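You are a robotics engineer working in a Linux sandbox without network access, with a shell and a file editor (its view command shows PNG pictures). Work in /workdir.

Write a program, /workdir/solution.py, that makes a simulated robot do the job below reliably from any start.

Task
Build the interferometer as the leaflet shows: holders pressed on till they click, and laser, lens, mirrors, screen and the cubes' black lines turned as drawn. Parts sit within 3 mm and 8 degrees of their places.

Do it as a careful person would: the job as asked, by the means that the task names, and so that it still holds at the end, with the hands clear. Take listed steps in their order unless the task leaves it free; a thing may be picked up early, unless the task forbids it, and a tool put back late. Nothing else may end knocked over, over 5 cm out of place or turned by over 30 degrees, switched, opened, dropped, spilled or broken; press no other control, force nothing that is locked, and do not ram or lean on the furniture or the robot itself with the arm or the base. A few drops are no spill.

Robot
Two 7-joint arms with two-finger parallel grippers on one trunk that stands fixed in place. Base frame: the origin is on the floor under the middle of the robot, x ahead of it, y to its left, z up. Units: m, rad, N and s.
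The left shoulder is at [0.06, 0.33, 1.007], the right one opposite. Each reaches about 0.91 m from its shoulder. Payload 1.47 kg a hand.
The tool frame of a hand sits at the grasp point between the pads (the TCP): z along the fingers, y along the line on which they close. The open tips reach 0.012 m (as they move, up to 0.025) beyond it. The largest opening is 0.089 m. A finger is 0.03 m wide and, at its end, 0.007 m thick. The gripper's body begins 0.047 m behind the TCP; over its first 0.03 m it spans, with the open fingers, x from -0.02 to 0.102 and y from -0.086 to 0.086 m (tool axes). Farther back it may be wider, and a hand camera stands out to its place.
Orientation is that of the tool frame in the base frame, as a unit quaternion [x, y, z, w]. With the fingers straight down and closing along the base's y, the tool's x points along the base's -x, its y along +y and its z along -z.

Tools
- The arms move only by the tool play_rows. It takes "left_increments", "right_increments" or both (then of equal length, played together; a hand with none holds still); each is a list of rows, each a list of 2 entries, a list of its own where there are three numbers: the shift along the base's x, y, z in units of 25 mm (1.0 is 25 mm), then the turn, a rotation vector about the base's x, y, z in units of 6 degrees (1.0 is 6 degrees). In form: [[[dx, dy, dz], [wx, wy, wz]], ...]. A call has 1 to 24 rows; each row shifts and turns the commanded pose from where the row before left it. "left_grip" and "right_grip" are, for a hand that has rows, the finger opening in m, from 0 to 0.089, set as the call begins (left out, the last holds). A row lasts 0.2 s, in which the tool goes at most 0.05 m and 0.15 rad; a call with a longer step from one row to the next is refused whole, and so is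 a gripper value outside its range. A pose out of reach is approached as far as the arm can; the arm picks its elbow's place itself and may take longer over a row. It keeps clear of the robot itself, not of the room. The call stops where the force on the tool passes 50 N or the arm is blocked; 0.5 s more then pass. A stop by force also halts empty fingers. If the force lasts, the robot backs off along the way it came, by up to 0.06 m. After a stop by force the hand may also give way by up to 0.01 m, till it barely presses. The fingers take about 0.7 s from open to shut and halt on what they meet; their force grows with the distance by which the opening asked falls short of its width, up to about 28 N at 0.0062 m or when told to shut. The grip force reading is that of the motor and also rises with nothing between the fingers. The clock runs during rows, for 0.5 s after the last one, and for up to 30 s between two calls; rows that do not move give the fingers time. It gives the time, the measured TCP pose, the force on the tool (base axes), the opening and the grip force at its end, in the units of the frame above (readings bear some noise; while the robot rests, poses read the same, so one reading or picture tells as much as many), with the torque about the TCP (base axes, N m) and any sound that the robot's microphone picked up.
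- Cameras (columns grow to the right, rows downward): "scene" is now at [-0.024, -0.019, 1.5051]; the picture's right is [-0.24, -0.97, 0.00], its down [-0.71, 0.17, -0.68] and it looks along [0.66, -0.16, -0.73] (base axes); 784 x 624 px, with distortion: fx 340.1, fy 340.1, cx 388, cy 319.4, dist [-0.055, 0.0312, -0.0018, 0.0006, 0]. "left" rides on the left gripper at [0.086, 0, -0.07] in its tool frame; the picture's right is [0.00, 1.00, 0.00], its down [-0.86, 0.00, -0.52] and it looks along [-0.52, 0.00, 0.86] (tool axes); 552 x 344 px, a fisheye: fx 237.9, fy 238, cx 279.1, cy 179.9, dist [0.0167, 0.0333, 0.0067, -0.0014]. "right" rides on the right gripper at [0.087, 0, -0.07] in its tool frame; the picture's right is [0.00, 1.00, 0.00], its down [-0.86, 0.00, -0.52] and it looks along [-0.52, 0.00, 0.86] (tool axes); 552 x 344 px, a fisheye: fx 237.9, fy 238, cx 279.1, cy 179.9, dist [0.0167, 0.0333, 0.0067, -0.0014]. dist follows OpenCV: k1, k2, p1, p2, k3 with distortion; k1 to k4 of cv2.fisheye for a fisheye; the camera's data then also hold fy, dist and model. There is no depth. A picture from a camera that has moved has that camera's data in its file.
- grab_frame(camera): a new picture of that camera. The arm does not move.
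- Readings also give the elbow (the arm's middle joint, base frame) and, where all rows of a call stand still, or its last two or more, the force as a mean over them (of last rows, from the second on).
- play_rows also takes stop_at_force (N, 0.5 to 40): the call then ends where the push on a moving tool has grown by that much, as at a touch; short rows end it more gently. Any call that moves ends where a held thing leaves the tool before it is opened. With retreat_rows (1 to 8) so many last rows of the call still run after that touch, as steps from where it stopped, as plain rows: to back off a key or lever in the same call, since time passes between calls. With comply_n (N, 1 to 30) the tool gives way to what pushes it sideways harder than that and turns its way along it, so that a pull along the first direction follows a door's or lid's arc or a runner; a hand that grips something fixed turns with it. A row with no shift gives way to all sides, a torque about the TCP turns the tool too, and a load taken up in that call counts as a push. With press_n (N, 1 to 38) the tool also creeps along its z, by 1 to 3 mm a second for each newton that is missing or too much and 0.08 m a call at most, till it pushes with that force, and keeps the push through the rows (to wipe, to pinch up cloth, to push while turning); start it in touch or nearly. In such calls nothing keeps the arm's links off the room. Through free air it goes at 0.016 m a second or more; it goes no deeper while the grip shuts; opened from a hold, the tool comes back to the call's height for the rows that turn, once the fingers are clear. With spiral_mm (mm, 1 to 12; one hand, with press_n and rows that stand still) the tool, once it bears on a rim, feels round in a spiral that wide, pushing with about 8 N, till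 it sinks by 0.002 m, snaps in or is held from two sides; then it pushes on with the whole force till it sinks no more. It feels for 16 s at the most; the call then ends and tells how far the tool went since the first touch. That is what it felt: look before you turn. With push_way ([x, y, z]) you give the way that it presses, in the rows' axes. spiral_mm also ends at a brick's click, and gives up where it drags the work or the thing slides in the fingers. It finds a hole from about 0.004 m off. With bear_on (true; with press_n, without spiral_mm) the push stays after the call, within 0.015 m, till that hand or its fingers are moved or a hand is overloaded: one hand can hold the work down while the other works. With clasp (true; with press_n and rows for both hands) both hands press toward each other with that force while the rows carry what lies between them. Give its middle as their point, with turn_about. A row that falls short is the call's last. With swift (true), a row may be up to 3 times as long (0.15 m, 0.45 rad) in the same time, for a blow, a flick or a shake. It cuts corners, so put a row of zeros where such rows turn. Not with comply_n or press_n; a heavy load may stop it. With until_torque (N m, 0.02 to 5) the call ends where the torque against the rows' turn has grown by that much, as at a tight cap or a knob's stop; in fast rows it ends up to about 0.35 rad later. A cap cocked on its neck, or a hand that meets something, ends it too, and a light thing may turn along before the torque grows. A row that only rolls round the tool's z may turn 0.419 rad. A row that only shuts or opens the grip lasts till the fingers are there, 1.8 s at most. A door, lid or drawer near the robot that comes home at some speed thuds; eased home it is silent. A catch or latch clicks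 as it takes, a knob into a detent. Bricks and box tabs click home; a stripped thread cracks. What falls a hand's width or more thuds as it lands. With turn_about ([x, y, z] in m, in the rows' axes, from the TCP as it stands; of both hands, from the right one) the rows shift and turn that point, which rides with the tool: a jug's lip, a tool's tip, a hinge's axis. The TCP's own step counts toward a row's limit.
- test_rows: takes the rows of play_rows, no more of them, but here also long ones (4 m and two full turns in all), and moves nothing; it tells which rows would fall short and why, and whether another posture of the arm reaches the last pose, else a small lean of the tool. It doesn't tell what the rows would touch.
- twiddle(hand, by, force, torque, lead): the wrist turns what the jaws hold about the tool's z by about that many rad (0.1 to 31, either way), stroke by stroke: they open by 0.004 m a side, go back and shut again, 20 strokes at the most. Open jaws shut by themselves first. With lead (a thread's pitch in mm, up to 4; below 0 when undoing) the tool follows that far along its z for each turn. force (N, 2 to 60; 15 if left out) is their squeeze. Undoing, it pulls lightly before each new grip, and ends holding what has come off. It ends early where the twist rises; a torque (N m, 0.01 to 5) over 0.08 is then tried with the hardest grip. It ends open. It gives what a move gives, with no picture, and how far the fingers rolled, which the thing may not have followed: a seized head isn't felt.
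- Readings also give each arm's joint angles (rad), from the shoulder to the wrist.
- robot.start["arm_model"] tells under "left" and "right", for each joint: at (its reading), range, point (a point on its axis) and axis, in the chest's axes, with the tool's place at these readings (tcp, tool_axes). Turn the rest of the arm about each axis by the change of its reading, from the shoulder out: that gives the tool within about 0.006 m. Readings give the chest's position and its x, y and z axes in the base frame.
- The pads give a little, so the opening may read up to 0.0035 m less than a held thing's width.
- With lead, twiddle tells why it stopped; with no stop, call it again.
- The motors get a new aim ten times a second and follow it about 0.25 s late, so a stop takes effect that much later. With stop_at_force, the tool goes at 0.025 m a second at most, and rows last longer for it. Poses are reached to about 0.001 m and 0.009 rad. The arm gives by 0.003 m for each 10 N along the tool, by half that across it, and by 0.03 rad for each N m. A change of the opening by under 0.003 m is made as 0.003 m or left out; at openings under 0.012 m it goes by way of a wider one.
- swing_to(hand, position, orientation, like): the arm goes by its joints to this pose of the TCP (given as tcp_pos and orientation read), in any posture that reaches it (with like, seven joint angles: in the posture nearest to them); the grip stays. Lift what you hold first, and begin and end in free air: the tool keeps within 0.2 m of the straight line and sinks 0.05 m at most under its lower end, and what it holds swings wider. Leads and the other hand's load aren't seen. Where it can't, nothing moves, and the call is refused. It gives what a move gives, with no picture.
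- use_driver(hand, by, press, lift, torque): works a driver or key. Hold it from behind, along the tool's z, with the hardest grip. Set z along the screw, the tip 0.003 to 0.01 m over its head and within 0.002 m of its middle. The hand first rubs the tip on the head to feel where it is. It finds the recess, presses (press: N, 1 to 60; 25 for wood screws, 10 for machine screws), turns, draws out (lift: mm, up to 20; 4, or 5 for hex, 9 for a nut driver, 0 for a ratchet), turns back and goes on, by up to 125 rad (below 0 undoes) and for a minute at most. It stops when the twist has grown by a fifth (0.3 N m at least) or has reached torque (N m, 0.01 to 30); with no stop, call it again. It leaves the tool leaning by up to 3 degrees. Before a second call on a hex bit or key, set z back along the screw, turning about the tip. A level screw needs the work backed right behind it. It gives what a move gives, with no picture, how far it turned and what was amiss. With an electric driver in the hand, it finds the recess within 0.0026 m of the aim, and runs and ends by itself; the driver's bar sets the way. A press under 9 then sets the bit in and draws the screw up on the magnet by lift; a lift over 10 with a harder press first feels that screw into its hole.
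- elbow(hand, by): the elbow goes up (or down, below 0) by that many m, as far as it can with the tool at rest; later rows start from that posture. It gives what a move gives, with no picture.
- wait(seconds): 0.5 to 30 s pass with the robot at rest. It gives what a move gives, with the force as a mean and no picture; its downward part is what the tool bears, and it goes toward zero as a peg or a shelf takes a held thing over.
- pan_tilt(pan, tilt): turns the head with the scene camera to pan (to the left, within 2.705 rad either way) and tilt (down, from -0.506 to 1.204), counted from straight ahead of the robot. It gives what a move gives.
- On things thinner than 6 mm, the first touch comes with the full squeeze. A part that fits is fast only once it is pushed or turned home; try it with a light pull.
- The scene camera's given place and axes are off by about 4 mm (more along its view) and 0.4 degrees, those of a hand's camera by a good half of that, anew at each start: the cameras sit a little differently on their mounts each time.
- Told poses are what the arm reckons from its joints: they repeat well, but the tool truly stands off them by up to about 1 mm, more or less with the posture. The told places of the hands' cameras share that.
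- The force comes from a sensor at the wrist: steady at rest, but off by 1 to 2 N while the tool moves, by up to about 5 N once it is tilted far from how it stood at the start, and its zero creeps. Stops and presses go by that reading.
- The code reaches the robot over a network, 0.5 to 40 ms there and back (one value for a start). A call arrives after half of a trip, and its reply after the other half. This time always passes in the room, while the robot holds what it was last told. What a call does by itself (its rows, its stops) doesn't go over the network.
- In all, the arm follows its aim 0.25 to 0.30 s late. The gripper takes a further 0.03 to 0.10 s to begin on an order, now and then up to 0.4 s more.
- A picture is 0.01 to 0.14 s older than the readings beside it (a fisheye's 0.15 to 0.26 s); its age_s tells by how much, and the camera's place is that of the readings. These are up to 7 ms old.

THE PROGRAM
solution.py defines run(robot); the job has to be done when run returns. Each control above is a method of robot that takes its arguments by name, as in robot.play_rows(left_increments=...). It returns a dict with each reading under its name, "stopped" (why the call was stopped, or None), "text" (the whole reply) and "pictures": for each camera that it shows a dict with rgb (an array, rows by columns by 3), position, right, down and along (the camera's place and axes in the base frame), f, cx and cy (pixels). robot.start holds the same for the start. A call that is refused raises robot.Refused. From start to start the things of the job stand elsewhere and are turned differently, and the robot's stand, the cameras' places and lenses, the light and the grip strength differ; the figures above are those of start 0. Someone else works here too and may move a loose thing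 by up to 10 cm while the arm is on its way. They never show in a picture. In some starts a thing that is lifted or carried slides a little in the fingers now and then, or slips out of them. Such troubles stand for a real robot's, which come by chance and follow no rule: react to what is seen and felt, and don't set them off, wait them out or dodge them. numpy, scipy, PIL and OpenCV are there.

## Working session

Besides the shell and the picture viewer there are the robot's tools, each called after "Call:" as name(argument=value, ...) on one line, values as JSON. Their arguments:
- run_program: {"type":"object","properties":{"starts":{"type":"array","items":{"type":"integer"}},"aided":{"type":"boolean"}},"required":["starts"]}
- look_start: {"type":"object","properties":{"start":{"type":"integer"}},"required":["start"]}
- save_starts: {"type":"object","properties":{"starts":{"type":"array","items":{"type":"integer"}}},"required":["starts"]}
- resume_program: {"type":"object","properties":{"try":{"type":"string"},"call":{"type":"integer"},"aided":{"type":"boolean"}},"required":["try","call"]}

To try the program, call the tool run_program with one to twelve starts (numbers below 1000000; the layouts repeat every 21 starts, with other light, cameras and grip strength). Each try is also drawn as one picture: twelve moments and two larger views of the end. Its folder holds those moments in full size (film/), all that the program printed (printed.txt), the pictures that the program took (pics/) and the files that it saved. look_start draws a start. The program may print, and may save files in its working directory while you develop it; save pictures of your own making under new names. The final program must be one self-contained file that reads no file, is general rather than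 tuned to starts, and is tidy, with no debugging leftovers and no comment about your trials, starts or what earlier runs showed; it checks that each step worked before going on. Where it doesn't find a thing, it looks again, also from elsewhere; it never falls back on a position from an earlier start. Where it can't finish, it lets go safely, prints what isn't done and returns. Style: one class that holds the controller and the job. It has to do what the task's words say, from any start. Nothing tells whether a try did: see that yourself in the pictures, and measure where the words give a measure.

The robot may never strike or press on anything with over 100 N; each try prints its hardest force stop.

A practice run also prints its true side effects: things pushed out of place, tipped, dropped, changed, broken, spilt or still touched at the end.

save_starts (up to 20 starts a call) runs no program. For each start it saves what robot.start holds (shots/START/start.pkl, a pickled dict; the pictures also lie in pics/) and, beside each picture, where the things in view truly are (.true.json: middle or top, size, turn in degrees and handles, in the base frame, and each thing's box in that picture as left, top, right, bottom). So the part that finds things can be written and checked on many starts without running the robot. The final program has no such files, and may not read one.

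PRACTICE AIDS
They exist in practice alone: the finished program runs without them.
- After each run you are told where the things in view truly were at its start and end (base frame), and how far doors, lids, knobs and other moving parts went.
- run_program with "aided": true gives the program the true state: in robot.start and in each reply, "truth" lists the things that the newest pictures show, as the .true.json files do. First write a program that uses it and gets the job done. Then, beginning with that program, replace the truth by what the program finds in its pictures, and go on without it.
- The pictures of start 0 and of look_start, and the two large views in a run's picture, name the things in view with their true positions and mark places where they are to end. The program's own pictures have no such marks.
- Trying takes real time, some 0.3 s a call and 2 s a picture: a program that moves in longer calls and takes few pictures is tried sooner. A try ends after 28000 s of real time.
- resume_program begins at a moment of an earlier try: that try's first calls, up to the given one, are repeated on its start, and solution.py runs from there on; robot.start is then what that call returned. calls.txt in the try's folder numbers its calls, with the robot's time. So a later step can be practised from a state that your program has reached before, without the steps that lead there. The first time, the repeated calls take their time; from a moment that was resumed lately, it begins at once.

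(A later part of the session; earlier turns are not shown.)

Call:
run_program(starts=[96,107,109,110,74,93], aided=true)

```text
start 96: the program ran to its end; ended at 1478 s after 975 calls; force stops 0; side effects: none; picture: runs/039_start96/film.png
truly, at the start (base frame, m): breadboard middle [0.665, -0.341, 0.752], turned -109.0 degrees; laser cradle middle [0.725, -0.036, 0.773], turned -101.0 degrees; lens post middle [0.709, -0.124, 0.785], turned -101.0 degrees; cube table middle [0.567, -0.098, 0.773], turned -101.0 degrees; kinematic mount middle [0.648, -0.113, 0.783], turned -101.0 degrees; kinematic mount middle [0.664, -0.024, 0.783], turned -101.0 degrees; cube table middle [0.779, -0.137, 0.773], turned -101.0 degrees; screen clip middle [0.584, -0.009, 0.775], turned -101.0 degrees; laser module middle [0.491, -0.375, 0.752], turned -108.0 degrees; beam splitter cube middle [0.508, -0.227, 0.752], turned -77.0 degrees; mirror slide middle [0.478, -0.658, 0.763], turned -101.0 degrees; beam splitter cube middle [0.493, -0.309, 0.752], turned -115.0 degrees; mirror slide middle [0.541, -0.67, 0.763], turned -101.0 degrees; viewing screen middle [0.605, -0.682, 0.77], turned -101.0 degrees; click-on post holder middle [0.461, -0.477, 0.761], turned -90.0 degrees; click-on post holder middle [0.523, -0.528, 0.761], turned -117.0 degrees
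truly, at the end (base frame, m): breadboard middle [0.665, -0.341, 0.752], turned -109.0 degrees; laser cradle middle [0.725, -0.036, 0.773], turned -101.0 degrees; lens post middle [0.709, -0.124, 0.785], turned -101.0 degrees; cube table middle [0.567, -0.098, 0.773], turned -101.0 degrees; kinematic mount middle [0.648, -0.113, 0.783], turned -101.0 degrees; kinematic mount middle [0.664, -0.024, 0.783], turned -101.0 degrees; cube table middle [0.779, -0.137, 0.773], turned -101.0 degrees; screen clip middle [0.696, -0.472, 0.799], turned -110.0 degrees; laser module middle [0.491, -0.375, 0.752], turned -108.0 degrees; beam splitter cube middle [0.508, -0.227, 0.752], turned -77.0 degrees; mirror slide middle [0.478, -0.658, 0.763], turned -101.0 degrees; beam splitter cube middle [0.493, -0.309, 0.752], turned -115.0 degrees; mirror slide middle [0.541, -0.67, 0.763], turned -101.0 degrees; viewing screen middle [0.696, -0.472, 0.845], turned -110.0 degrees; click-on post holder middle [0.461, -0.477, 0.761], turned -90.0 degrees; click-on post holder middle [0.523, -0.528, 0.761], turned -117.0 degrees
{'A': 'X.....X.,.X...X...', 'B': 'X.....X....X......', 'C': 'XX..........X.X...'}
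real 1967 s, cpu 108 s, calls 975

start 107: the program ran to its end; ended at 1339 s after 885 calls; force stops 0; side effects: none; picture: runs/039_start107/film.png
truly, at the start (base frame, m): breadboard middle [0.705, -0.244, 0.752], turned -90.0 degrees; laser cradle middle [0.752, 0.04, 0.773], turned -94.0 degrees; lens post middle [0.746, -0.05, 0.785], turned -94.0 degrees; cube table middle [0.602, -0.04, 0.773], turned -94.0 degrees; kinematic mount middle [0.684, -0.046, 0.783], turned -94.0 degrees; kinematic mount middle [0.691, 0.044, 0.783], turned -94.0 degrees; cube table middle [0.818, -0.055, 0.773], turned -94.0 degrees; screen clip middle [0.609, 0.05, 0.775], turned -94.0 degrees; laser module middle [0.542, -0.328, 0.752], turned -86.0 degrees; beam splitter cube middle [0.551, -0.14, 0.752], turned -93.0 degrees; mirror slide middle [0.577, -0.606, 0.763], turned -94.0 degrees; beam splitter cube middle [0.544, -0.187, 0.752], turned -94.0 degrees; mirror slide middle [0.642, -0.611, 0.763], turned -94.0 degrees; viewing screen middle [0.707, -0.616, 0.77], turned -94.0 degrees; click-on post holder middle [0.574, -0.443, 0.761], turned -84.0 degrees; click-on post holder middle [0.633, -0.439, 0.761], turned -78.0 degrees
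truly, at the end (base frame, m): breadboard middle [0.705, -0.244, 0.752], turned -90.0 degrees; laser cradle middle [0.752, 0.04, 0.773], turned -94.0 degrees; lens post middle [0.746, -0.05, 0.785], turned -94.0 degrees; cube table middle [0.602, -0.04, 0.773], turned -94.0 degrees; kinematic mount middle [0.684, -0.046, 0.783], turned -94.0 degrees; kinematic mount middle [0.691, 0.044, 0.783], turned -94.0 degrees; cube table middle [0.818, -0.055, 0.773], turned -94.0 degrees; screen clip middle [0.777, -0.357, 0.799], turned -91.0 degrees; laser module middle [0.542, -0.328, 0.752], turned -86.0 degrees; beam splitter cube middle [0.551, -0.14, 0.752], turned -93.0 degrees; mirror slide middle [0.577, -0.606, 0.763], turned -94.0 degrees; beam splitter cube middle [0.544, -0.187, 0.752], turned -94.0 degrees; mirror slide middle [0.642, -0.611, 0.763], turned -94.0 degrees; viewing screen middle [0.777, -0.357, 0.845], turned -91.0 degrees; click-on post holder middle [0.574, -0.443, 0.761], turned -84.0 degrees; click-on post holder middle [0.633, -0.439, 0.761], turned -78.0 degrees
{'A': '...,...X...XX.....', 'B': 'X,................', 'C': '..........X.......'}
real 1847 s, cpu 111 s, calls 885

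start 109: the program ran to its end; ended at 31 s after 15 calls; force stops 0; side effects: none; picture: runs/039_start109/film.png
truly, at the start (base frame, m): breadboard middle [0.743, -0.281, 0.752], turned -94.0 degrees; laser cradle middle [0.736, 0.041, 0.773], turned -93.0 degrees; lens post middle [0.73, -0.048, 0.785], turned -93.0 degrees; cube table middle [0.587, -0.04, 0.773], turned -93.0 degrees; kinematic mount middle [0.668, -0.045, 0.783], turned -93.0 degrees; kinematic mount middle [0.674, 0.045, 0.783], turned -93.0 degrees; cube table middle [0.802, -0.053, 0.773], turned -93.0 degrees; screen clip middle [0.592, 0.05, 0.775], turned -93.0 degrees; laser module middle [0.592, -0.378, 0.752], turned -94.0 degrees; beam splitter cube middle [0.593, -0.25, 0.752], turned -118.0 degrees; mirror slide middle [0.568, -0.607, 0.763], turned -93.0 degrees; beam splitter cube middle [0.544, -0.322, 0.752], turned -74.0 degrees; mirror slide middle [0.633, -0.611, 0.763], turned -93.0 degrees; viewing screen middle [0.698, -0.614, 0.77], turned -93.0 degrees; click-on post holder middle [0.543, -0.47, 0.761], turned -99.0 degrees; click-on post holder middle [0.61, -0.462, 0.761], turned -97.0 degrees
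truly, at the end (base frame, m): breadboard middle [0.793, -0.278, 0.752], turned -92.0 degrees; laser cradle middle [0.736, 0.041, 0.773], turned -93.0 degrees; lens post middle [0.73, -0.048, 0.785], turned -93.0 degrees; cube table middle [0.587, -0.04, 0.773], turned -93.0 degrees; kinematic mount middle [0.668, -0.045, 0.783], turned -93.0 degrees; kinematic mount middle [0.674, 0.045, 0.783], turned -93.0 degrees; cube table middle [0.802, -0.053, 0.773], turned -93.0 degrees; screen clip middle [0.592, 0.05, 0.775], turned -93.0 degrees; laser module middle [0.592, -0.378, 0.752], turned -94.0 degrees; beam splitter cube middle [0.593, -0.25, 0.752], turned -118.0 degrees; mirror slide middle [0.568, -0.607, 0.763], turned -93.0 degrees; beam splitter cube middle [0.544, -0.322, 0.752], turned -74.0 degrees; mirror slide middle [0.633, -0.611, 0.763], turned -93.0 degrees; viewing screen middle [0.698, -0.614, 0.77], turned -93.0 degrees; click-on post holder middle [0.543, -0.47, 0.761], turned -99.0 degrees; click-on post holder middle [0.61, -0.462, 0.761], turned -97.0 degrees
)
             ~^^^^^^^^^^^^^^^
  File "solution.py", line 1406, in calibrate
    raise RuntimeError('the board was not felt where it was seen')
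RuntimeError: the board was not felt where it was seen

real 29 s, cpu 2 s, calls 15

start 110: the program ran to its end; ended at 1306 s after 864 calls; force stops 0; side effects: none; picture: runs/039_start110/film.png
truly, at the start (base frame, m): breadboard middle [0.671, -0.311, 0.752], turned -103.0 degrees; laser cradle middle [0.717, -0.004, 0.773], turned -98.0 degrees; lens post middle [0.705, -0.093, 0.785], turned -98.0 degrees; cube table middle [0.563, -0.075, 0.773], turned -98.0 degrees; kinematic mount middle [0.644, -0.085, 0.783], turned -98.0 degrees; kinematic mount middle [0.656, 0.004, 0.783], turned -98.0 degrees; cube table middle [0.777, -0.103, 0.773], turned -98.0 degrees; screen clip middle [0.575, 0.015, 0.775], turned -98.0 degrees; laser module middle [0.485, -0.361, 0.752], turned -99.0 degrees; beam splitter cube middle [0.516, -0.145, 0.752], turned -106.0 degrees; mirror slide middle [0.503, -0.639, 0.763], turned -98.0 degrees; beam splitter cube middle [0.517, -0.278, 0.752], turned -107.0 degrees; mirror slide middle [0.568, -0.647, 0.763], turned -98.0 degrees; viewing screen middle [0.632, -0.656, 0.77], turned -98.0 degrees; click-on post holder middle [0.515, -0.491, 0.761], turned -116.0 degrees; click-on post holder middle [0.568, -0.509, 0.761], turned -93.0 degrees
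truly, at the end (base frame, m): breadboard middle [0.671, -0.311, 0.752], turned -103.0 degrees; laser cradle middle [0.717, -0.004, 0.773], turned -98.0 degrees; lens post middle [0.705, -0.093, 0.785], turned -98.0 degrees; cube table middle [0.563, -0.075, 0.773], turned -98.0 degrees; kinematic mount middle [0.644, -0.085, 0.783], turned -98.0 degrees; kinematic mount middle [0.656, 0.004, 0.783], turned -98.0 degrees; cube table middle [0.777, -0.103, 0.773], turned -98.0 degrees; screen clip middle [0.718, -0.437, 0.799], turned -104.0 degrees; laser module middle [0.485, -0.361, 0.752], turned -99.0 degrees; beam splitter cube middle [0.516, -0.145, 0.752], turned -106.0 degrees; mirror slide middle [0.503, -0.639, 0.763], turned -98.0 degrees; beam splitter cube middle [0.517, -0.278, 0.752], turned -107.0 degrees; mirror slide middle [0.568, -0.647, 0.763], turned -98.0 degrees; viewing screen middle [0.717, -0.437, 0.845], turned -104.0 degrees; click-on post holder middle [0.515, -0.491, 0.761], turned -116.0 degrees; click-on post holder middle [0.568, -0.509, 0.761], turned -93.0 degrees
{'A': '........X....X....', 'B': '...X..............', 'C': '....X.............'}
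real 1849 s, cpu 108 s, calls 864

start 74: the program ran to its end; ended at 1461 s after 990 calls; force stops 0; side effects: none; picture: runs/039_start74/film.png
truly, at the start (base frame, m): breadboard middle [0.676, -0.326, 0.752], turned -101.0 degrees; laser cradle middle [0.725, -0.022, 0.773], turned -97.0 degrees; lens post middle [0.714, -0.111, 0.785], turned -97.0 degrees; cube table middle [0.571, -0.094, 0.773], turned -97.0 degrees; kinematic mount middle [0.653, -0.104, 0.783], turned -97.0 degrees; kinematic mount middle [0.664, -0.014, 0.783], turned -97.0 degrees; cube table middle [0.786, -0.12, 0.773], turned -97.0 degrees; screen clip middle [0.582, -0.005, 0.775], turned -97.0 degrees; laser module middle [0.512, -0.349, 0.752], turned -94.0 degrees; beam splitter cube middle [0.53, -0.221, 0.752], turned -69.0 degrees; mirror slide middle [0.518, -0.659, 0.763], turned -97.0 degrees; beam splitter cube middle [0.496, -0.266, 0.752], turned -104.0 degrees; mirror slide middle [0.582, -0.666, 0.763], turned -97.0 degrees; viewing screen middle [0.647, -0.674, 0.77], turned -97.0 degrees; click-on post holder middle [0.494, -0.519, 0.761], turned -77.0 degrees; click-on post holder middle [0.599, -0.515, 0.761], turned -97.0 degrees
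truly, at the end (base frame, m): breadboard middle [0.676, -0.326, 0.752], turned -101.0 degrees; laser cradle middle [0.725, -0.022, 0.773], turned -97.0 degrees; lens post middle [0.714, -0.111, 0.785], turned -97.0 degrees; cube table middle [0.571, -0.094, 0.773], turned -97.0 degrees; kinematic mount middle [0.653, -0.104, 0.783], turned -97.0 degrees; kinematic mount middle [0.664, -0.014, 0.783], turned -97.0 degrees; cube table middle [0.786, -0.12, 0.773], turned -97.0 degrees; screen clip middle [0.727, -0.45, 0.799], turned -101.0 degrees; laser module middle [0.512, -0.349, 0.752], turned -94.0 degrees; beam splitter cube middle [0.53, -0.221, 0.752], turned -69.0 degrees; mirror slide middle [0.518, -0.659, 0.763], turned -97.0 degrees; beam splitter cube middle [0.496, -0.266, 0.752], turned -104.0 degrees; mirror slide middle [0.582, -0.666, 0.763], turned -97.0 degrees; viewing screen middle [0.726, -0.449, 0.845], turned -101.0 degrees; click-on post holder middle [0.494, -0.519, 0.761], turned -77.0 degrees; click-on post holder middle [0.599, -0.515, 0.761], turned -97.0 degrees
{'A': '.....,...X........', 'B': '..........,.......', 'C': '.X.........X...X..'}
real 2071 s, cpu 109 s, calls 990

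start 93: the program ran to its end; ended at 1474 s after 910 calls; force stops 0; side effects: none; picture: runs/039_start93/film.png
truly, at the start (base frame, m): breadboard middle [0.636, -0.323, 0.752], turned -104.0 degrees; laser cradle middle [0.72, -0.034, 0.773], turned -101.0 degrees; lens post middle [0.703, -0.122, 0.785], turned -101.0 degrees; cube table middle [0.561, -0.095, 0.773], turned -101.0 degrees; kinematic mount middle [0.642, -0.111, 0.783], turned -101.0 degrees; kinematic mount middle [0.659, -0.022, 0.783], turned -101.0 degrees; cube table middle [0.773, -0.136, 0.773], turned -101.0 degrees; screen clip middle [0.578, -0.007, 0.775], turned -101.0 degrees; laser module middle [0.443, -0.37, 0.752], turned -100.0 degrees; beam splitter cube middle [0.488, -0.241, 0.752], turned -91.0 degrees; mirror slide middle [0.469, -0.655, 0.763], turned -101.0 degrees; beam splitter cube middle [0.468, -0.303, 0.752], turned -105.0 degrees; mirror slide middle [0.533, -0.667, 0.763], turned -101.0 degrees; viewing screen middle [0.597, -0.679, 0.77], turned -101.0 degrees; click-on post holder middle [0.473, -0.503, 0.761], turned -106.0 degrees; click-on post holder middle [0.54, -0.509, 0.761], turned -70.0 degrees
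truly, at the end (base frame, m): breadboard middle [0.636, -0.323, 0.752], turned -104.0 degrees; laser cradle middle [0.72, -0.034, 0.773], turned -101.0 degrees; lens post middle [0.703, -0.122, 0.785], turned -101.0 degrees; cube table middle [0.561, -0.095, 0.773], turned -101.0 degrees; kinematic mount middle [0.642, -0.111, 0.783], turned -101.0 degrees; kinematic mount middle [0.659, -0.022, 0.783], turned -101.0 degrees; cube table middle [0.773, -0.136, 0.773], turned -101.0 degrees; screen clip middle [0.681, -0.45, 0.799], turned -105.0 degrees; laser module middle [0.443, -0.37, 0.752], turned -100.0 degrees; beam splitter cube middle [0.488, -0.241, 0.752], turned -91.0 degrees; mirror slide middle [0.469, -0.655, 0.763], turned -101.0 degrees; beam splitter cube middle [0.468, -0.303, 0.752], turned -105.0 degrees; mirror slide middle [0.533, -0.667, 0.763], turned -101.0 degrees; viewing screen middle [0.681, -0.45, 0.845], turned -105.0 degrees; click-on post holder middle [0.473, -0.503, 0.761], turned -106.0 degrees; click-on post holder middle [0.54, -0.509, 0.761], turned -70.0 degrees
the holder for the screen: stopped in row 5 (right hand): the held thing left the tool; the commanded pose is now the measured one
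the screen clip for the screen: stopped in row 6 (right hand): the held thing left the tool; the commanded pose is now the measured one
{'A': '......,...........', 'B': '..................', 'C': '...X..............'}
real 2017 s, cpu 192 s, calls 910
```

```bash
cd /workdir && ls && cat mk.sh && wc -l dev/p*.py dev/core.py && ls dev
```

```text
base.py
cal0.py
cal5.npy
crop.py
data
dev
dev_bak016
dev_bak020
dev_bak030
dims.py
leaf.py
mk.sh
mont.py
pics
runs
sharp.py
sheet.py
shots
solution.py
start0
survey.py
v
vis0.py
cd /workdir; cat dev/p1.py dev/p2.py dev/p2b.py dev/p3.py > dev/core.py
if [ "$1" = dev ]; then cat dev/core.py dev/tail.py $2 > solution.py; fi
if [ "$1" = final ]; then cp dev/core.py solution.py; fi
   724 dev/p1.py
   286 dev/p2.py
   157 dev/p2b.py
   951 dev/p3.py
  2118 dev/core.py
  4236 total
brief.py
colours.py
core.py
ds.py
ed.py
h_drop.py
h_few.py
h_lean.py
h_mir.py
h_post.py
h_pull.py
h_rel.py
h_slides.py
h_slip.py
lint.py
mkstate.py
old
old012
p1.py
p2.py
p2b.py
p3.py
restore.py
rp.py
t1.py
t10.py
t11.py
t12.py
t13.py
t14.py
t15.py
t16.py
t17.py
t18.py
t19.py
t2.py
t20.py
t21.py
t22.py
t23.py
t3.py
t30.py
t31.py
t32.py
t33.py
t34.py
t35.py
t36.py
t4.py
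t40.py
t41.py
t42.py
t43.py
t5.py
t50.py
t51.py
t52.py
t53.py
t54.py
t55.py
t56.py
t6.py
t60.py
t61.py
t62.py
t63.py
t64.py
t65.py
t66.py
t7.py
t70.py
t71.py
t72.py
t73.py
t74.py
t75.py
t76.py
t77.py
t78.py
t79.py
t8.py
t80.py
t81.py
t82.py
t83.py
t9.py
t90.py
t91.py
t92.py
t93.py
t94.py
t95.py
tail.py
```

```bash
cd /workdir && sh mk.sh && sed -n 1,520p dev/core.py
```

```text
"""Builds the Mach-Zehnder interferometer of the leaflet, guided by the hand cameras.

The right arm finds the board by its dots and the parts by matching their shapes and colours to its
pictures. It then works through the leaflet: a holder counts once it has clicked or withstands a
pull, any other part once it is seen to sit as drawn. What has slipped or been moved is looked for
and taken anew; the left arm only helps with what lies out of the right one's reach.

Poses are 4 x 4 matrices in the base frame. A part's own frame has its origin in the middle of
its foot, z up and x along its longer side. The board's frame lies in the middle of its top,
with x along the long side toward the screen's end and y toward the label.
"""
import heapq
from copy import copy
from functools import cache
from itertools import islice, takewhile
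from types import SimpleNamespace as Record

import cv2
import numpy as np
from scipy.ndimage import maximum_filter
from scipy.optimize import least_squares
from scipy.spatial import ConvexHull, KDTree
from scipy.spatial.transform import Rotation

MM = 1e-3
DEG = np.pi / 180
X, Y, Z = np.eye(3)


def changed(record, **fields):
    return Record(**{**vars(record), **fields})


# ---------------------------------------------------------------- poses

def pose_of(place=(0, 0, 0), turn=(0, 0, 0)):
    """The pose at a place, turned by a rotation vector."""
    pose = np.eye(4)
    pose[:3, :3] = cv2.Rodrigues(np.array(turn, float))[0]
    pose[:3, 3] = place
    return pose


def upright(place, yaw):
    return pose_of(place, yaw * Z)


def shifted(pose, by):
    return pose_of(by) @ pose


def turned(pose, about, turn):
    """The pose after a turn about a point, given as a rotation vector."""
    return pose_of(about, turn) @ shifted(pose, -about)


def inverse(pose):
    return np.linalg.inv(pose)


def put(pose, points):
    return points @ pose[:3, :3].T + pose[:3, 3]


def turn_of(pose):
    return Rotation.from_matrix(pose[:3, :3]).as_rotvec()


def yaw_of(pose):
    return np.arctan2(pose[1, 0] - pose[0, 1], pose[0, 0] + pose[1, 1])


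def heading_of(hand):
    return np.arctan2(hand[0, 1], -hand[1, 1])


def wrap(angle, period=2 * np.pi):
    return (angle + period / 2) % period - period / 2


def norm(vectors):
    return np.linalg.norm(vectors, axis=-1)


def unit(vectors):
    return vectors / (norm(vectors)[..., None] + 1e-12)


def lattice(xs, ys=None):
    """The points of a level grid, as rows."""
    return np.array([(x, y, 0.0) for x in xs for y in (xs if ys is None else ys)])


def spread_out(places, gap):
    """The places, without those that are within a gap of an earlier one."""
    kept = []
    while len(places):
        kept.append(places[0])
        places = places[norm(places - places[0]) > gap]
    return kept


def is_near(one, other, angle=6 * DEG, gap=4 * MM):
    change = inverse(one) @ other
    return norm(change[:3, 3]) < gap and norm(turn_of(change)) < angle


def is_standing(pose):
    return pose[2, 2] > np.cos(12 * DEG)


def hand_pose(place, heading, lean=0.0):
    """Fingers down, the camera's side toward `heading`, the tips swung that way by `lean`."""
    return upright(place, heading) @ pose_of(turn=-lean * Y) @ np.diag([1.0, -1, -1, 1])


# ---------------------------------------------------------------- shapes, in mm

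# Lower and upper bounds of log(red / green), log(blue / green) and log(brightness),
# each counted from the table's own colour.
COLOURS = {
    'bench': ((-0.08, -0.12, -1), (0.08, 0.12, 0.5)),
    'black': ((-0.05, -0.30, -9), (0.60, 0.30, -0.45)),
    'dark': ((0.16, -0.25, -9), (0.55, 0.25, -0.25)),
    'metal': ((0.20, -0.30, -1.3), (0.55, 0.15, 9)),
    'white': ((0.20, -0.20, -0.5), (0.45, 0.22, 9)),
    'mirror': ((-9, -0.45, -9), (0.62, 9, 9)),
    'glass': ((0.07, -0.08, -1.3), (0.28, 0.20, 9)),
    'blue': ((-9, 0.33, -9), (0.32, 9, 9)),
    'green': ((-9, -9, -9), (0.0, -0.25, 9)),
    'red': ((0.88, -0.8, -9), (9, 0.2, 9)),
    'orange': ((0.58, -9, -9), (1.2, -0.30, 9)),
    'brass': ((0.40, -9, -9), (0.90, -0.40, 9)),
}
BENCH_COLOUR, WHITE = np.ravel(COLOURS['bench']), np.ravel(COLOURS['white'])
FACETS = 20


def prism(colour, outline, low, high, axis=2):
    """A convex solid: its bounding planes, points on its edges and spots on its faces.

    An edge point holds place, run, the normals of both faces and whether these only stand
    for one round face. A spot holds place, normal, area and the bounds of its colour.
    """
    def point(flat, level):
        return np.roll([*flat, level], axis + 1)

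    def run(a, b, one, other, soft=False):
        count = int(np.clip(norm(b - a) / 3, 1, 8))
        piece = (b - a) / count * MM
        return [[*(a * MM + (i + 0.5) * piece), *piece, *one, *other, soft] for i in range(count)]

    corners = np.array(outline, float)
    sides = np.roll(corners, -1, 0) - corners
    normals = [point(n, 0) for n in unit(sides[:, ::-1] * [1, -1])]
    up, middle, is_round = point((0, 0), 1), corners.mean(0), len(corners) > 4
    planes, edges, spots = [[*up, high * MM], [*-up, -low * MM]], [], []
    for i, (a, side, normal) in enumerate(zip(corners, sides, normals)):
        planes.append([*normal, normal @ point(a, 0) * MM])
        edges += run(point(a, low), point(a, high), normal, normals[i - 1], is_round)
        wedge = norm(side) * (normal @ point(a - middle, 0)) / 2
        for level, out, inward in ((low, -up, 0.3), (high, up, 0.7)):
            edges += run(point(a, level), point(a + side, level), normal, out)
            for along in (0.5,) if is_round else (0.25, 0.75):
                rim, share = a + along * side, 1 if is_round else 0.5
                spots.append([*point(rim, low + inward * (high - low)) * MM, *normal,
                              share * norm(side) * (high - low) / 2])
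                spots.append([*point(middle + 0.65 * (rim - middle), level) * MM, *out,
                              share * wedge])
    bounds = np.tile(np.ravel(COLOURS[colour]), (len(spots), 1))
    return Record(planes=np.resize(planes, (FACETS + 2, 4)), edges=np.array(edges),
                  spots=np.c_[spots, bounds],
                  corners=[point(a, level) * MM for a in corners for level in (low, high)])


def box(colour, x, y, z):
    return prism(colour, [(x[0], y[0]), (x[1], y[0]), (x[1], y[1]), (x[0], y[1])], *z)


def slab(colour, length, depth, z):
    return box(colour, (-length / 2, length / 2), (-depth / 2, depth / 2), z)


def slot(colour, length, depth, z):
    """The four walls of a slot, by its outer size."""
    x, y = length / 2, depth / 2
    return [box(colour, (-x, x), (-y, 2.5 - y), z), box(colour, (-x, x), (y - 2.5, y), z),
            box(colour, (-x, 2.5 - x), (-y, y), z), box(colour, (x - 2.5, x), (-y, y), z)]


def rod(colour, radius, span, axis=2, middle=(0, 0)):
    angles = (np.arange(FACETS) + 0.5) * 2 * np.pi / FACETS
    return prism(colour, middle + radius * np.c_[np.cos(angles), np.sin(angles)], *span, axis)


def stripe(start, end, aside):
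    """Points along a mark on a face: each with a plain one to either side, and the normal."""
    normal = unit(np.cross(np.subtract(end, start), aside))
    return [[*(point + np.outer([0, 1, -1], aside)) * MM, normal]
            for point in np.linspace(start, end, 7)]


def shape(solids):
    edges = np.vstack([solid.edges for solid in solids])
    return Record(edges=edges, spots=np.vstack([solid.spots for solid in solids]),
                  corners=np.vstack([solid.corners for solid in solids]),
                  planes=np.array([solid.planes for solid in solids]), height=edges[:, 2].max())


def resting_poses(points, downs):
    """The poses in which a body lies on a floor, with each of some directions roughly down."""
    planes, poses = ConvexHull(points).equations, []
    gaps = -planes @ [0, 0, 0.55 * points[:, 2].max(), 1]
    for down in downs:
        *normal, offset = planes[np.argmax(planes[:, :3] @ down / gaps)]
        poses.append(pose_of(-offset * Z, Rotation.align_vectors(-Z, normal)[0].as_rotvec()))
    return poses


def handles_at(model, pose, width, exact):
    """The handle at a pose whose y is the closing line, and for an exact one, some a little askew.

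    An exact handle tells how the part sits between the pads; the others only serve to lift it.
    """
    points = model.edges[::2, :3]
    wider = points[np.abs(put(inverse(pose), points)[:, 1]) > width / 2 + MM]
    handle = Record(pose=pose, width=width, wider=wider, exact=exact)
    return [handle] + [changed(handle, pose=pose @ pose_of(turn=11 * DEG * axis), exact=False)
                       for axis in (X, -X, Z, -Z) if exact]


def flips_about(middle):
    """The 24 ways to turn a part about its middle by quarter turns."""
    return [turned(np.eye(4), middle, turn) for turn in Rotation.create_group('O').as_rotvec()]


def kind(name, solids, ways, grips, contact, tips, sides, seat=None, sink=0, faces=None, marks=()):
    """One kind of part. The first solid is its body, by whose colour it is found.

    ways: how many turns about z look alike (0: round).
    grips: the hand's heading in degrees and the width, for each way to take it upright.
    contact: the point to have between the pads then. tips: the lowest that the fingers may reach.
    sides: what may point down once it has fallen over.
    seat: the height at which it bears the next part. sink: how deep it goes into what bears it.
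    faces: the point and the width for a further pinch along y.
    marks: the stripes on it that tell which way round it is.
    """
    model, body = shape(solids), solids[0].edges[:, 2]
    middle = np.array([contact[0] * MM, 0, (body.min() + body.max()) / 2])
    grips = [(heading * DEG, width * MM) for heading, width in grips]
    places = [(upright(middle, heading), width, True) for heading, width in grips]
    for way in (0, np.pi):
        places.append((pose_of(model.height / 2 * Z, (way - np.pi / 2) * X), model.height, True))
        if faces:
            places.append((upright(np.multiply(faces[0], MM), way), faces[1] * MM, True))
    if any(solid is SHAFT for solid in solids):
        places += [(upright(z * Z, way * DEG), 12.6 * MM, False)
                   for z in (0.01, 0.028) for way in range(0, 360, 15)]
    corners = np.array(solids[0].corners) if marks else model.corners
    twins = [flip for flip in flips_about(middle)
             if KDTree(corners).query(put(flip, corners))[0].max() < MM]
    return Record(
        name=name, **vars(model), ways=ways, colour=solids[0].spots[0, 7:], grips=grips,
        handles=[handle for place in places for handle in handles_at(model, *place)],
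        contact=np.array(contact) * MM, middle=middle, tips=tips * MM, seat=seat and seat * MM,
        sink=sink * MM, rests=resting_poses(model.corners, [-Z, *sides]),
        marks=np.reshape(marks, (-1, 4, 3)), twins=twins)


def by_ends(width):
    return [(90, width), (270, width)]


def by_sides(width):
    return [(0, width), (180, width)]


SHAFT = rod('metal', 6.3, (0, 48))
BLACK_LINE = prism('dark', [(-10.7, -12.3), (12.3, 10.7), (10.7, 12.3), (-12.3, -10.7)], 24, 25.15)
CROSSES = [point for way in (1, -1) for x, z in ((1, 0), (0, 1), (-1, 0), (0, -1))
           for point in stripe((5 * x, -2.7 * way, 25 + 5 * z), (13 * x, -2.7 * way, 25 + 13 * z),
                               (-3 * z * way, 0, 3 * x * way))]
HOLDER = kind(
    'holder', [rod('black', 12.5, (3, 43)), rod('metal', 15.5, (0, 4.5)),
               rod('metal', 9.6, (42, 43.15)), rod('black', 6.3, (42, 43.3))],
    0, [(heading, 25) for heading in range(0, 360, 15)], (0, 0, 25), 7, [X, Z], seat=12, sink=7.5)
LENS = kind(
    'lens post', [rod('dark', 16.75, (-6, 6), 1, (64, 0)), SHAFT,
                  rod('glass', 11, (-6.15, 6.15), 1, (64, 0))],
    2, by_ends(33.5), (0, 0, 64), 48, [Y, -Y, X], sink=31, faces=((0, 0, 64), 12))
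CRADLE = kind(
    'laser cradle', [slab('dark', 58, 26, (46, 57)), SHAFT],
    2, by_ends(58) + by_sides(26), (0, 0, 51), 36, [Y, -Y, X, Z], seat=50.5, sink=31)
CLIP = kind(
    'screen clip', [slab('green', 58, 13, (46, 60.5)), SHAFT],
    2, by_ends(58), (0, 0, 53), 36, [Y, -Y, Z], seat=50.5, sink=31, faces=((0, 0, 53), 13))
MOUNT = kind(
    'kinematic mount', [slab('dark', 40, 16, (46, 59)), box('dark', (-15, 15), (8, 15), (46, 76)),
                        rod('brass', 5.3, (18.5, 25), 1, (70, -9)),
                        rod('brass', 5.3, (18.5, 25), 1, (53, 9)), SHAFT],
    1, by_ends(40), (0, 0, 52), 36, [Y, -Y, X, -X], seat=50.5, sink=31, faces=((6, 8.5, 53), 33))
STAGE = kind(
    'cube table', [slab('blue', 33, 33, (46, 56)), SHAFT],
    4, by_ends(33) + by_sides(33), (0, 0, 51), 36, [Y, -Y, X, -X, Z], seat=50.5, sink=31)
CUBE = kind(
    'beam splitter cube', [slab('glass', 24.6, 24.6, (0, 25)), BLACK_LINE],
    2, by_ends(25) + by_sides(25), (0, 0, 17), 8.5, [Y, -Y, X, -X, Z], sink=5.5,
    marks=stripe((-6, -6, 25.2), (6, 6, 25.2), (-3.5, 3.5, 0)))
LASER = kind(
    'laser', [slab('red', 50, 18, (0, 25)), rod('brass', 6, (24, 35), 0, (0, 13.5)),
              prism('brass', [(-8, -6), (16, 0), (-8, 6)], 24, 25.15)],
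    1, by_sides(18) + by_ends(60.4), (5.1, 0, 17), 9, [Y, -Y, -X, Z], sink=6.5,
    marks=stripe((1, 1.5, 25.2), (1, -1.5, 25.2), (18, 0, 0)))
SCREEN = kind(
    'screen', [slab('white', 50, 5, (0, 50))],
    2, by_ends(50), (0, 0, 32), 15, [Y, -Y], sink=10, marks=CROSSES)
MIRROR = kind(
    'mirror slide', [slab('orange', 32, 8, (0, 36)), rod('mirror', 12.5, (-4.15, -3), 1, (18, 0))],
    1, by_ends(32), (0, -8, 24), 12, [Y, -Y, X, -X], sink=8.5)

# The racks' places, each with its piece of the plate, in the frame of the part that stands there.
POST_SOCKET = shape([slab('white', 30, 82, (-5, 0)), rod('white', 12.5, (0, 23))])
SLIDE_SOCKET = shape([slab('white', 56, 66, (-5, 0)), *slot('white', 39, 15, (0, 8.5))])
SCREEN_SOCKET = shape([slab('white', 56, 66, (-5, 0)), *slot('white', 58, 12, (0, 11))])

# The leaflet: the studs on the board, and picture by picture what goes on which, with its turn.
STUDS = {
    'screen': (112.5, 75), 'second cube': (112.5, 0), 'far mirror': (37.5, 0),
    'near mirror': (112.5, -75), 'first cube': (37.5, -75), 'lens': (-37.5, -75),
    'laser': (-112.5, -75),
}
PICTURES = [
    [(HOLDER, stud, 0) for stud in STUDS],
    [(LENS, 'lens', 90), (CRADLE, 'laser', 0), (CLIP, 'screen', 0)],
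    [(STAGE, 'second cube', 0), (STAGE, 'first cube', 0),
     (MOUNT, 'far mirror', 45), (MOUNT, 'near mirror', -135)],
    [(CUBE, 'second cube', 0), (CUBE, 'first cube', 0), (LASER, 'laser', 0), (SCREEN, 'screen', 0)],
    [(MIRROR, 'far mirror', 45), (MIRROR, 'near mirror', -135)],
]
STEPS = [Record(picture=number, stud=stud, kind=model, turn=turn * DEG)
         for number, entries in enumerate(PICTURES) for model, stud, turn in entries]
KINDS = [STAGE, CLIP, LASER, MIRROR, CUBE, CRADLE, MOUNT, HOLDER, LENS, SCREEN]
POSTS = [LENS, CRADLE, CLIP, STAGE, MOUNT]
TOPPLING = POSTS + [SCREEN]
RACKED = TOPPLING + [MIRROR]
SOCKETS = {SCREEN.name: SCREEN_SOCKET, MIRROR.name: SLIDE_SOCKET,
           **{post.name: POST_SOCKET for post in POSTS}}
RACK_FLOOR = 5 * MM

BOARD_SIZE = np.array([300, 229]) * MM
BOARD_THICKNESS = 17.3 * MM
BENCH_HEIGHT = 0.74
BEAMS = [('laser', 'near mirror'), ('near mirror', 'screen'), ('first cube', 'far mirror'),
         ('far mirror', 'second cube')]
BEAM_POINTS = np.array([(*point, 0) for start, end in BEAMS
                        for point in np.linspace(STUDS[start], STUDS[end], 25)]) * MM
GRID = lattice(np.arange(-162.5, 163, 25) * MM, np.arange(-125, 126, 25) * MM)
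DOTS = GRID[(np.abs(GRID[:, :2]) < BOARD_SIZE / 2).all(1)]
NO_DOTS = GRID[(np.abs(GRID[:, :2]) > BOARD_SIZE / 2).any(1)]


# ---------------------------------------------------------------- the hand

WIDE_OPEN = 0.089
CAMERA = np.array([87, 0, -70]) * MM
BODY_BOXES = np.array([[(-22, -56, -77), (22, 56, -47)], [(-42, -60, -170), (42, 60, -77)],
                       [(68, -18, -100), (104, 18, -60)], [(42, -9, -130), (80, 9, -85)],
                       [(-45, -45, -290), (45, 45, -170)]]) * MM


def tip_length(opening):
    """How far the fingers reach past the TCP."""
    return np.interp(opening / MM, [20, 33, 58, 75, 89], [25, 24.5, 21, 16.5, 12]) * MM


def finger_boxes(opening):
    """The fingers, from their tips up, as boxes (lowest and highest corner) in the tool frame."""
    gap, tip, boxes = opening / 2 / MM, tip_length(opening) / MM, []
    for start, end, thick in ((0, 6, 8), (6, 13, 10), (13, 26, 13), (26, 40, 17), (40, 50, 28),
                              (50, 60, 39), (60, 95, 50)):
        boxes.append([(-15, gap, tip - end), (15, gap + thick, tip - start)])
        boxes.append([(-15, -gap - thick, tip - end), (15, -gap, tip - start)])
    return np.array(boxes) * MM


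def corners_of(boxes):
    """The corners of a box or of several, as rows."""
    return boxes[..., list(np.ndindex(2, 2, 2)), [0, 1, 2]].reshape(-1, 3)


def hand_boxes(opening):
    return np.vstack([finger_boxes(opening), BODY_BOXES])


def moved_planes(pose, planes):
    normals = planes[..., :3] @ pose[:3, :3].T
    return np.dstack([normals, planes[..., 3] + normals @ pose[:3, 3]])


# ---------------------------------------------------------------- pictures

LIKE = 0.27  # the least likeness at which a part counts as seen
UNMARKED = 0.3  # the marking that speaks neither for a pose nor against it


def bench_colour(image):
    """The table's colour in a picture, under any colour cast: the greenest of the dull colours."""
    pixels = image[::2, ::2].reshape(-1, 3)
    red, green, blue = pixels.T
    dull = (green > 40) & (green < 1.7 * red) & (blue > 0.66 * green) & (blue < 1.05 * green)
    greenness = dull * green / (red + 1)
    return np.percentile(pixels[greenness >= 0.9 * np.percentile(greenness, 96)], 60, axis=0)


def make_view(picture, hand, opening, mount_error):
    """A hand camera picture, made ready for measuring."""
    told = pose_of(picture['position'])
    told[:3, :3] = Rotation.from_matrix(
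        np.c_[picture['right'], picture['down'], picture['along']]).as_matrix()
    image = cv2.GaussianBlur(picture['rgb'].astype(np.float32), (0, 0), 0.7)
    logs = np.log((image + 6) / (bench_colour(image) + 6)).astype(np.float32)
    soft = np.log(image + 20)
    gx, gy = (cv2.Sobel(soft, cv2.CV_32F, i, 1 - i) / 8 for i in (1, 0))
    grain = np.dstack([(gx * gx - gy * gy).sum(2), (2 * gx * gy).sum(2)])
    grain /= maximum_filter((gx * gx + gy * gy).sum(2), 3)[..., None] + 0.05 ** 2
    boxes = finger_boxes(opening)
    view = Record(
        told=told, pose=told @ mount_error, hand=hand, image=image, grain=grain,
        tint=np.dstack([logs[..., 0] - logs[..., 1], logs[..., 2] - logs[..., 1], logs.mean(2)]),
        focal=np.array([picture['f'], picture['fy']]), bend=picture['dist'],
        centre=np.array([picture['cx'], picture['cy']]), colour_weight=1.0,
        fingers=moved_planes(hand, np.array(
            [np.c_[np.r_[np.eye(3), -np.eye(3)], np.r_[high, -low]] for low, high in boxes])))
    rows, columns = np.indices(image.shape[:2])
    view.open = np.float32(in_frame(view, np.dstack([columns, rows])))
    for corners in boxes:
        pixels = project(view, put(hand, corners_of(corners)))
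        cv2.fillConvexPoly(view.open, cv2.convexHull(np.int32(pixels)), 0)
    return view


def project(view, points):
    local = (points - view.pose[:3, 3]) @ view.pose[:3, :3]
    radius = norm(local[..., :2]) + 1e-12
    angle = np.arctan2(radius, local[..., 2])
    angle = angle * np.polyval([*view.bend[::-1], 1], angle * angle)
    return local[..., :2] * (angle / radius)[..., None] * view.focal + view.centre


def in_frame(view, pixels):
    """Within the picture, the fisheye's circle, and above the strip that the hand covers."""
    height, width = view.image.shape[:2]
    return ((pixels > 3).all(-1) & (pixels[..., 0] < width - 4) & (pixels[..., 1] < 0.92 * height)
            & (norm(pixels - view.centre) < 0.49 * width))


def sample(image, pixels):
    flat = pixels.reshape(len(pixels), -1, 2).astype(np.float32)
    values = cv2.remap(image, flat, None, cv2.INTER_LINEAR)
    return values.reshape(pixels.shape[:-1] + image.shape[2:])


def has_colour(tint, bounds):
    bounds, inside = np.float32(bounds), 0.5
    for i, softness in enumerate((0.08, 0.1, 0.3)):
        margin = np.minimum(tint[..., i] - bounds[..., i], bounds[..., i + 3] - tint[..., i])
        inside = np.minimum(inside, margin / softness)
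    return np.maximum(inside + 0.5, 0)


def hidden(points, eye, blinds):
    """Which points are hidden from the eye by groups of convex solids, given by their planes."""
    result = np.zeros(len(points), bool)
    for planes in blinds:
        normals = planes[..., :3].transpose(1, 0, 2)
        depth = normals @ points.T
        rate = (normals @ eye)[..., None] - depth + 1e-12
        reach = (planes[..., 3].T[..., None] - 0.05 * MM - depth) / rate
        result |= (np.where(rate < 0, reach, 0).max(0) < np.where(rate > 0, reach, 1).min(0)).any(0)
    return result


def aimed(view, things, place, level=0.0):
    """The view, knowing what may hide a place: fingers, things, and all that is below a level."""
    eye = view.pose[:3, 3]
    sight = eye + np.linspace(0, 1, 20)[:, None] * (place - eye)
    blinds = [moved_planes(thing.pose, thing.kind.planes) for thing in things
              if norm(sight - middle_of(thing)).min() < 0.065]
    return changed(view, blinds=[view.fingers, np.array([[[0, 0, 1, level]]])] + blinds)


def middle_of(thing):
    return put(thing.pose, thing.kind.height / 2 * Z)


def showing(model, pose, view):
    """The edge points and spots that an aimed view shows of a part, and their share of all."""
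    eye = put(inverse(pose), view.pose[:3, 3])
    edges, spots = model.edges, model.spots.copy()
    one, other = (((eye - edges[:, :3]) * edges[:, i:i + 3]).sum(1) > 0 for i in (6, 9))
    edges = edges[np.where(edges[:, 12] > 0, one != other, one | other)]
    spots[:, 6] *= (unit(eye - spots[:, :3]) * spots[:, 3:6]).sum(1)
    rows = np.vstack([edges, spots[spots[:, 6] > 0]])
    is_edge = np.arange(len(rows)) < len(edges)
    facing, points = ~hidden(rows[:, :3], eye, [model.planes]), put(pose, rows[:, :3])
    shown = (facing & in_frame(view, project(view, points))
             & ~hidden(points, view.pose[:3, 3], view.blinds))
    share = shown[is_edge].sum() / max(1, facing[is_edge].sum()) * (shown[~is_edge].sum() > 2)
    return rows[shown & is_edge], rows[shown & ~is_edge], share


def outline(view, pose, edges):
    """Edge points as pixels, the edges' normals there, and weights for their length."""
    pixels = project(view, put(pose, edges[:, :3]))
    run = project(view, put(pose, edges[:, :3] + edges[:, 3:6])) - pixels
    return pixels, unit(run)[:, ::-1] * [-1, 1], np.minimum(norm(run) / 4, 1)


def with_grain(normals, grain):
    """How well a picture's grain runs along edges that have these normals, from -1 to 1."""
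```

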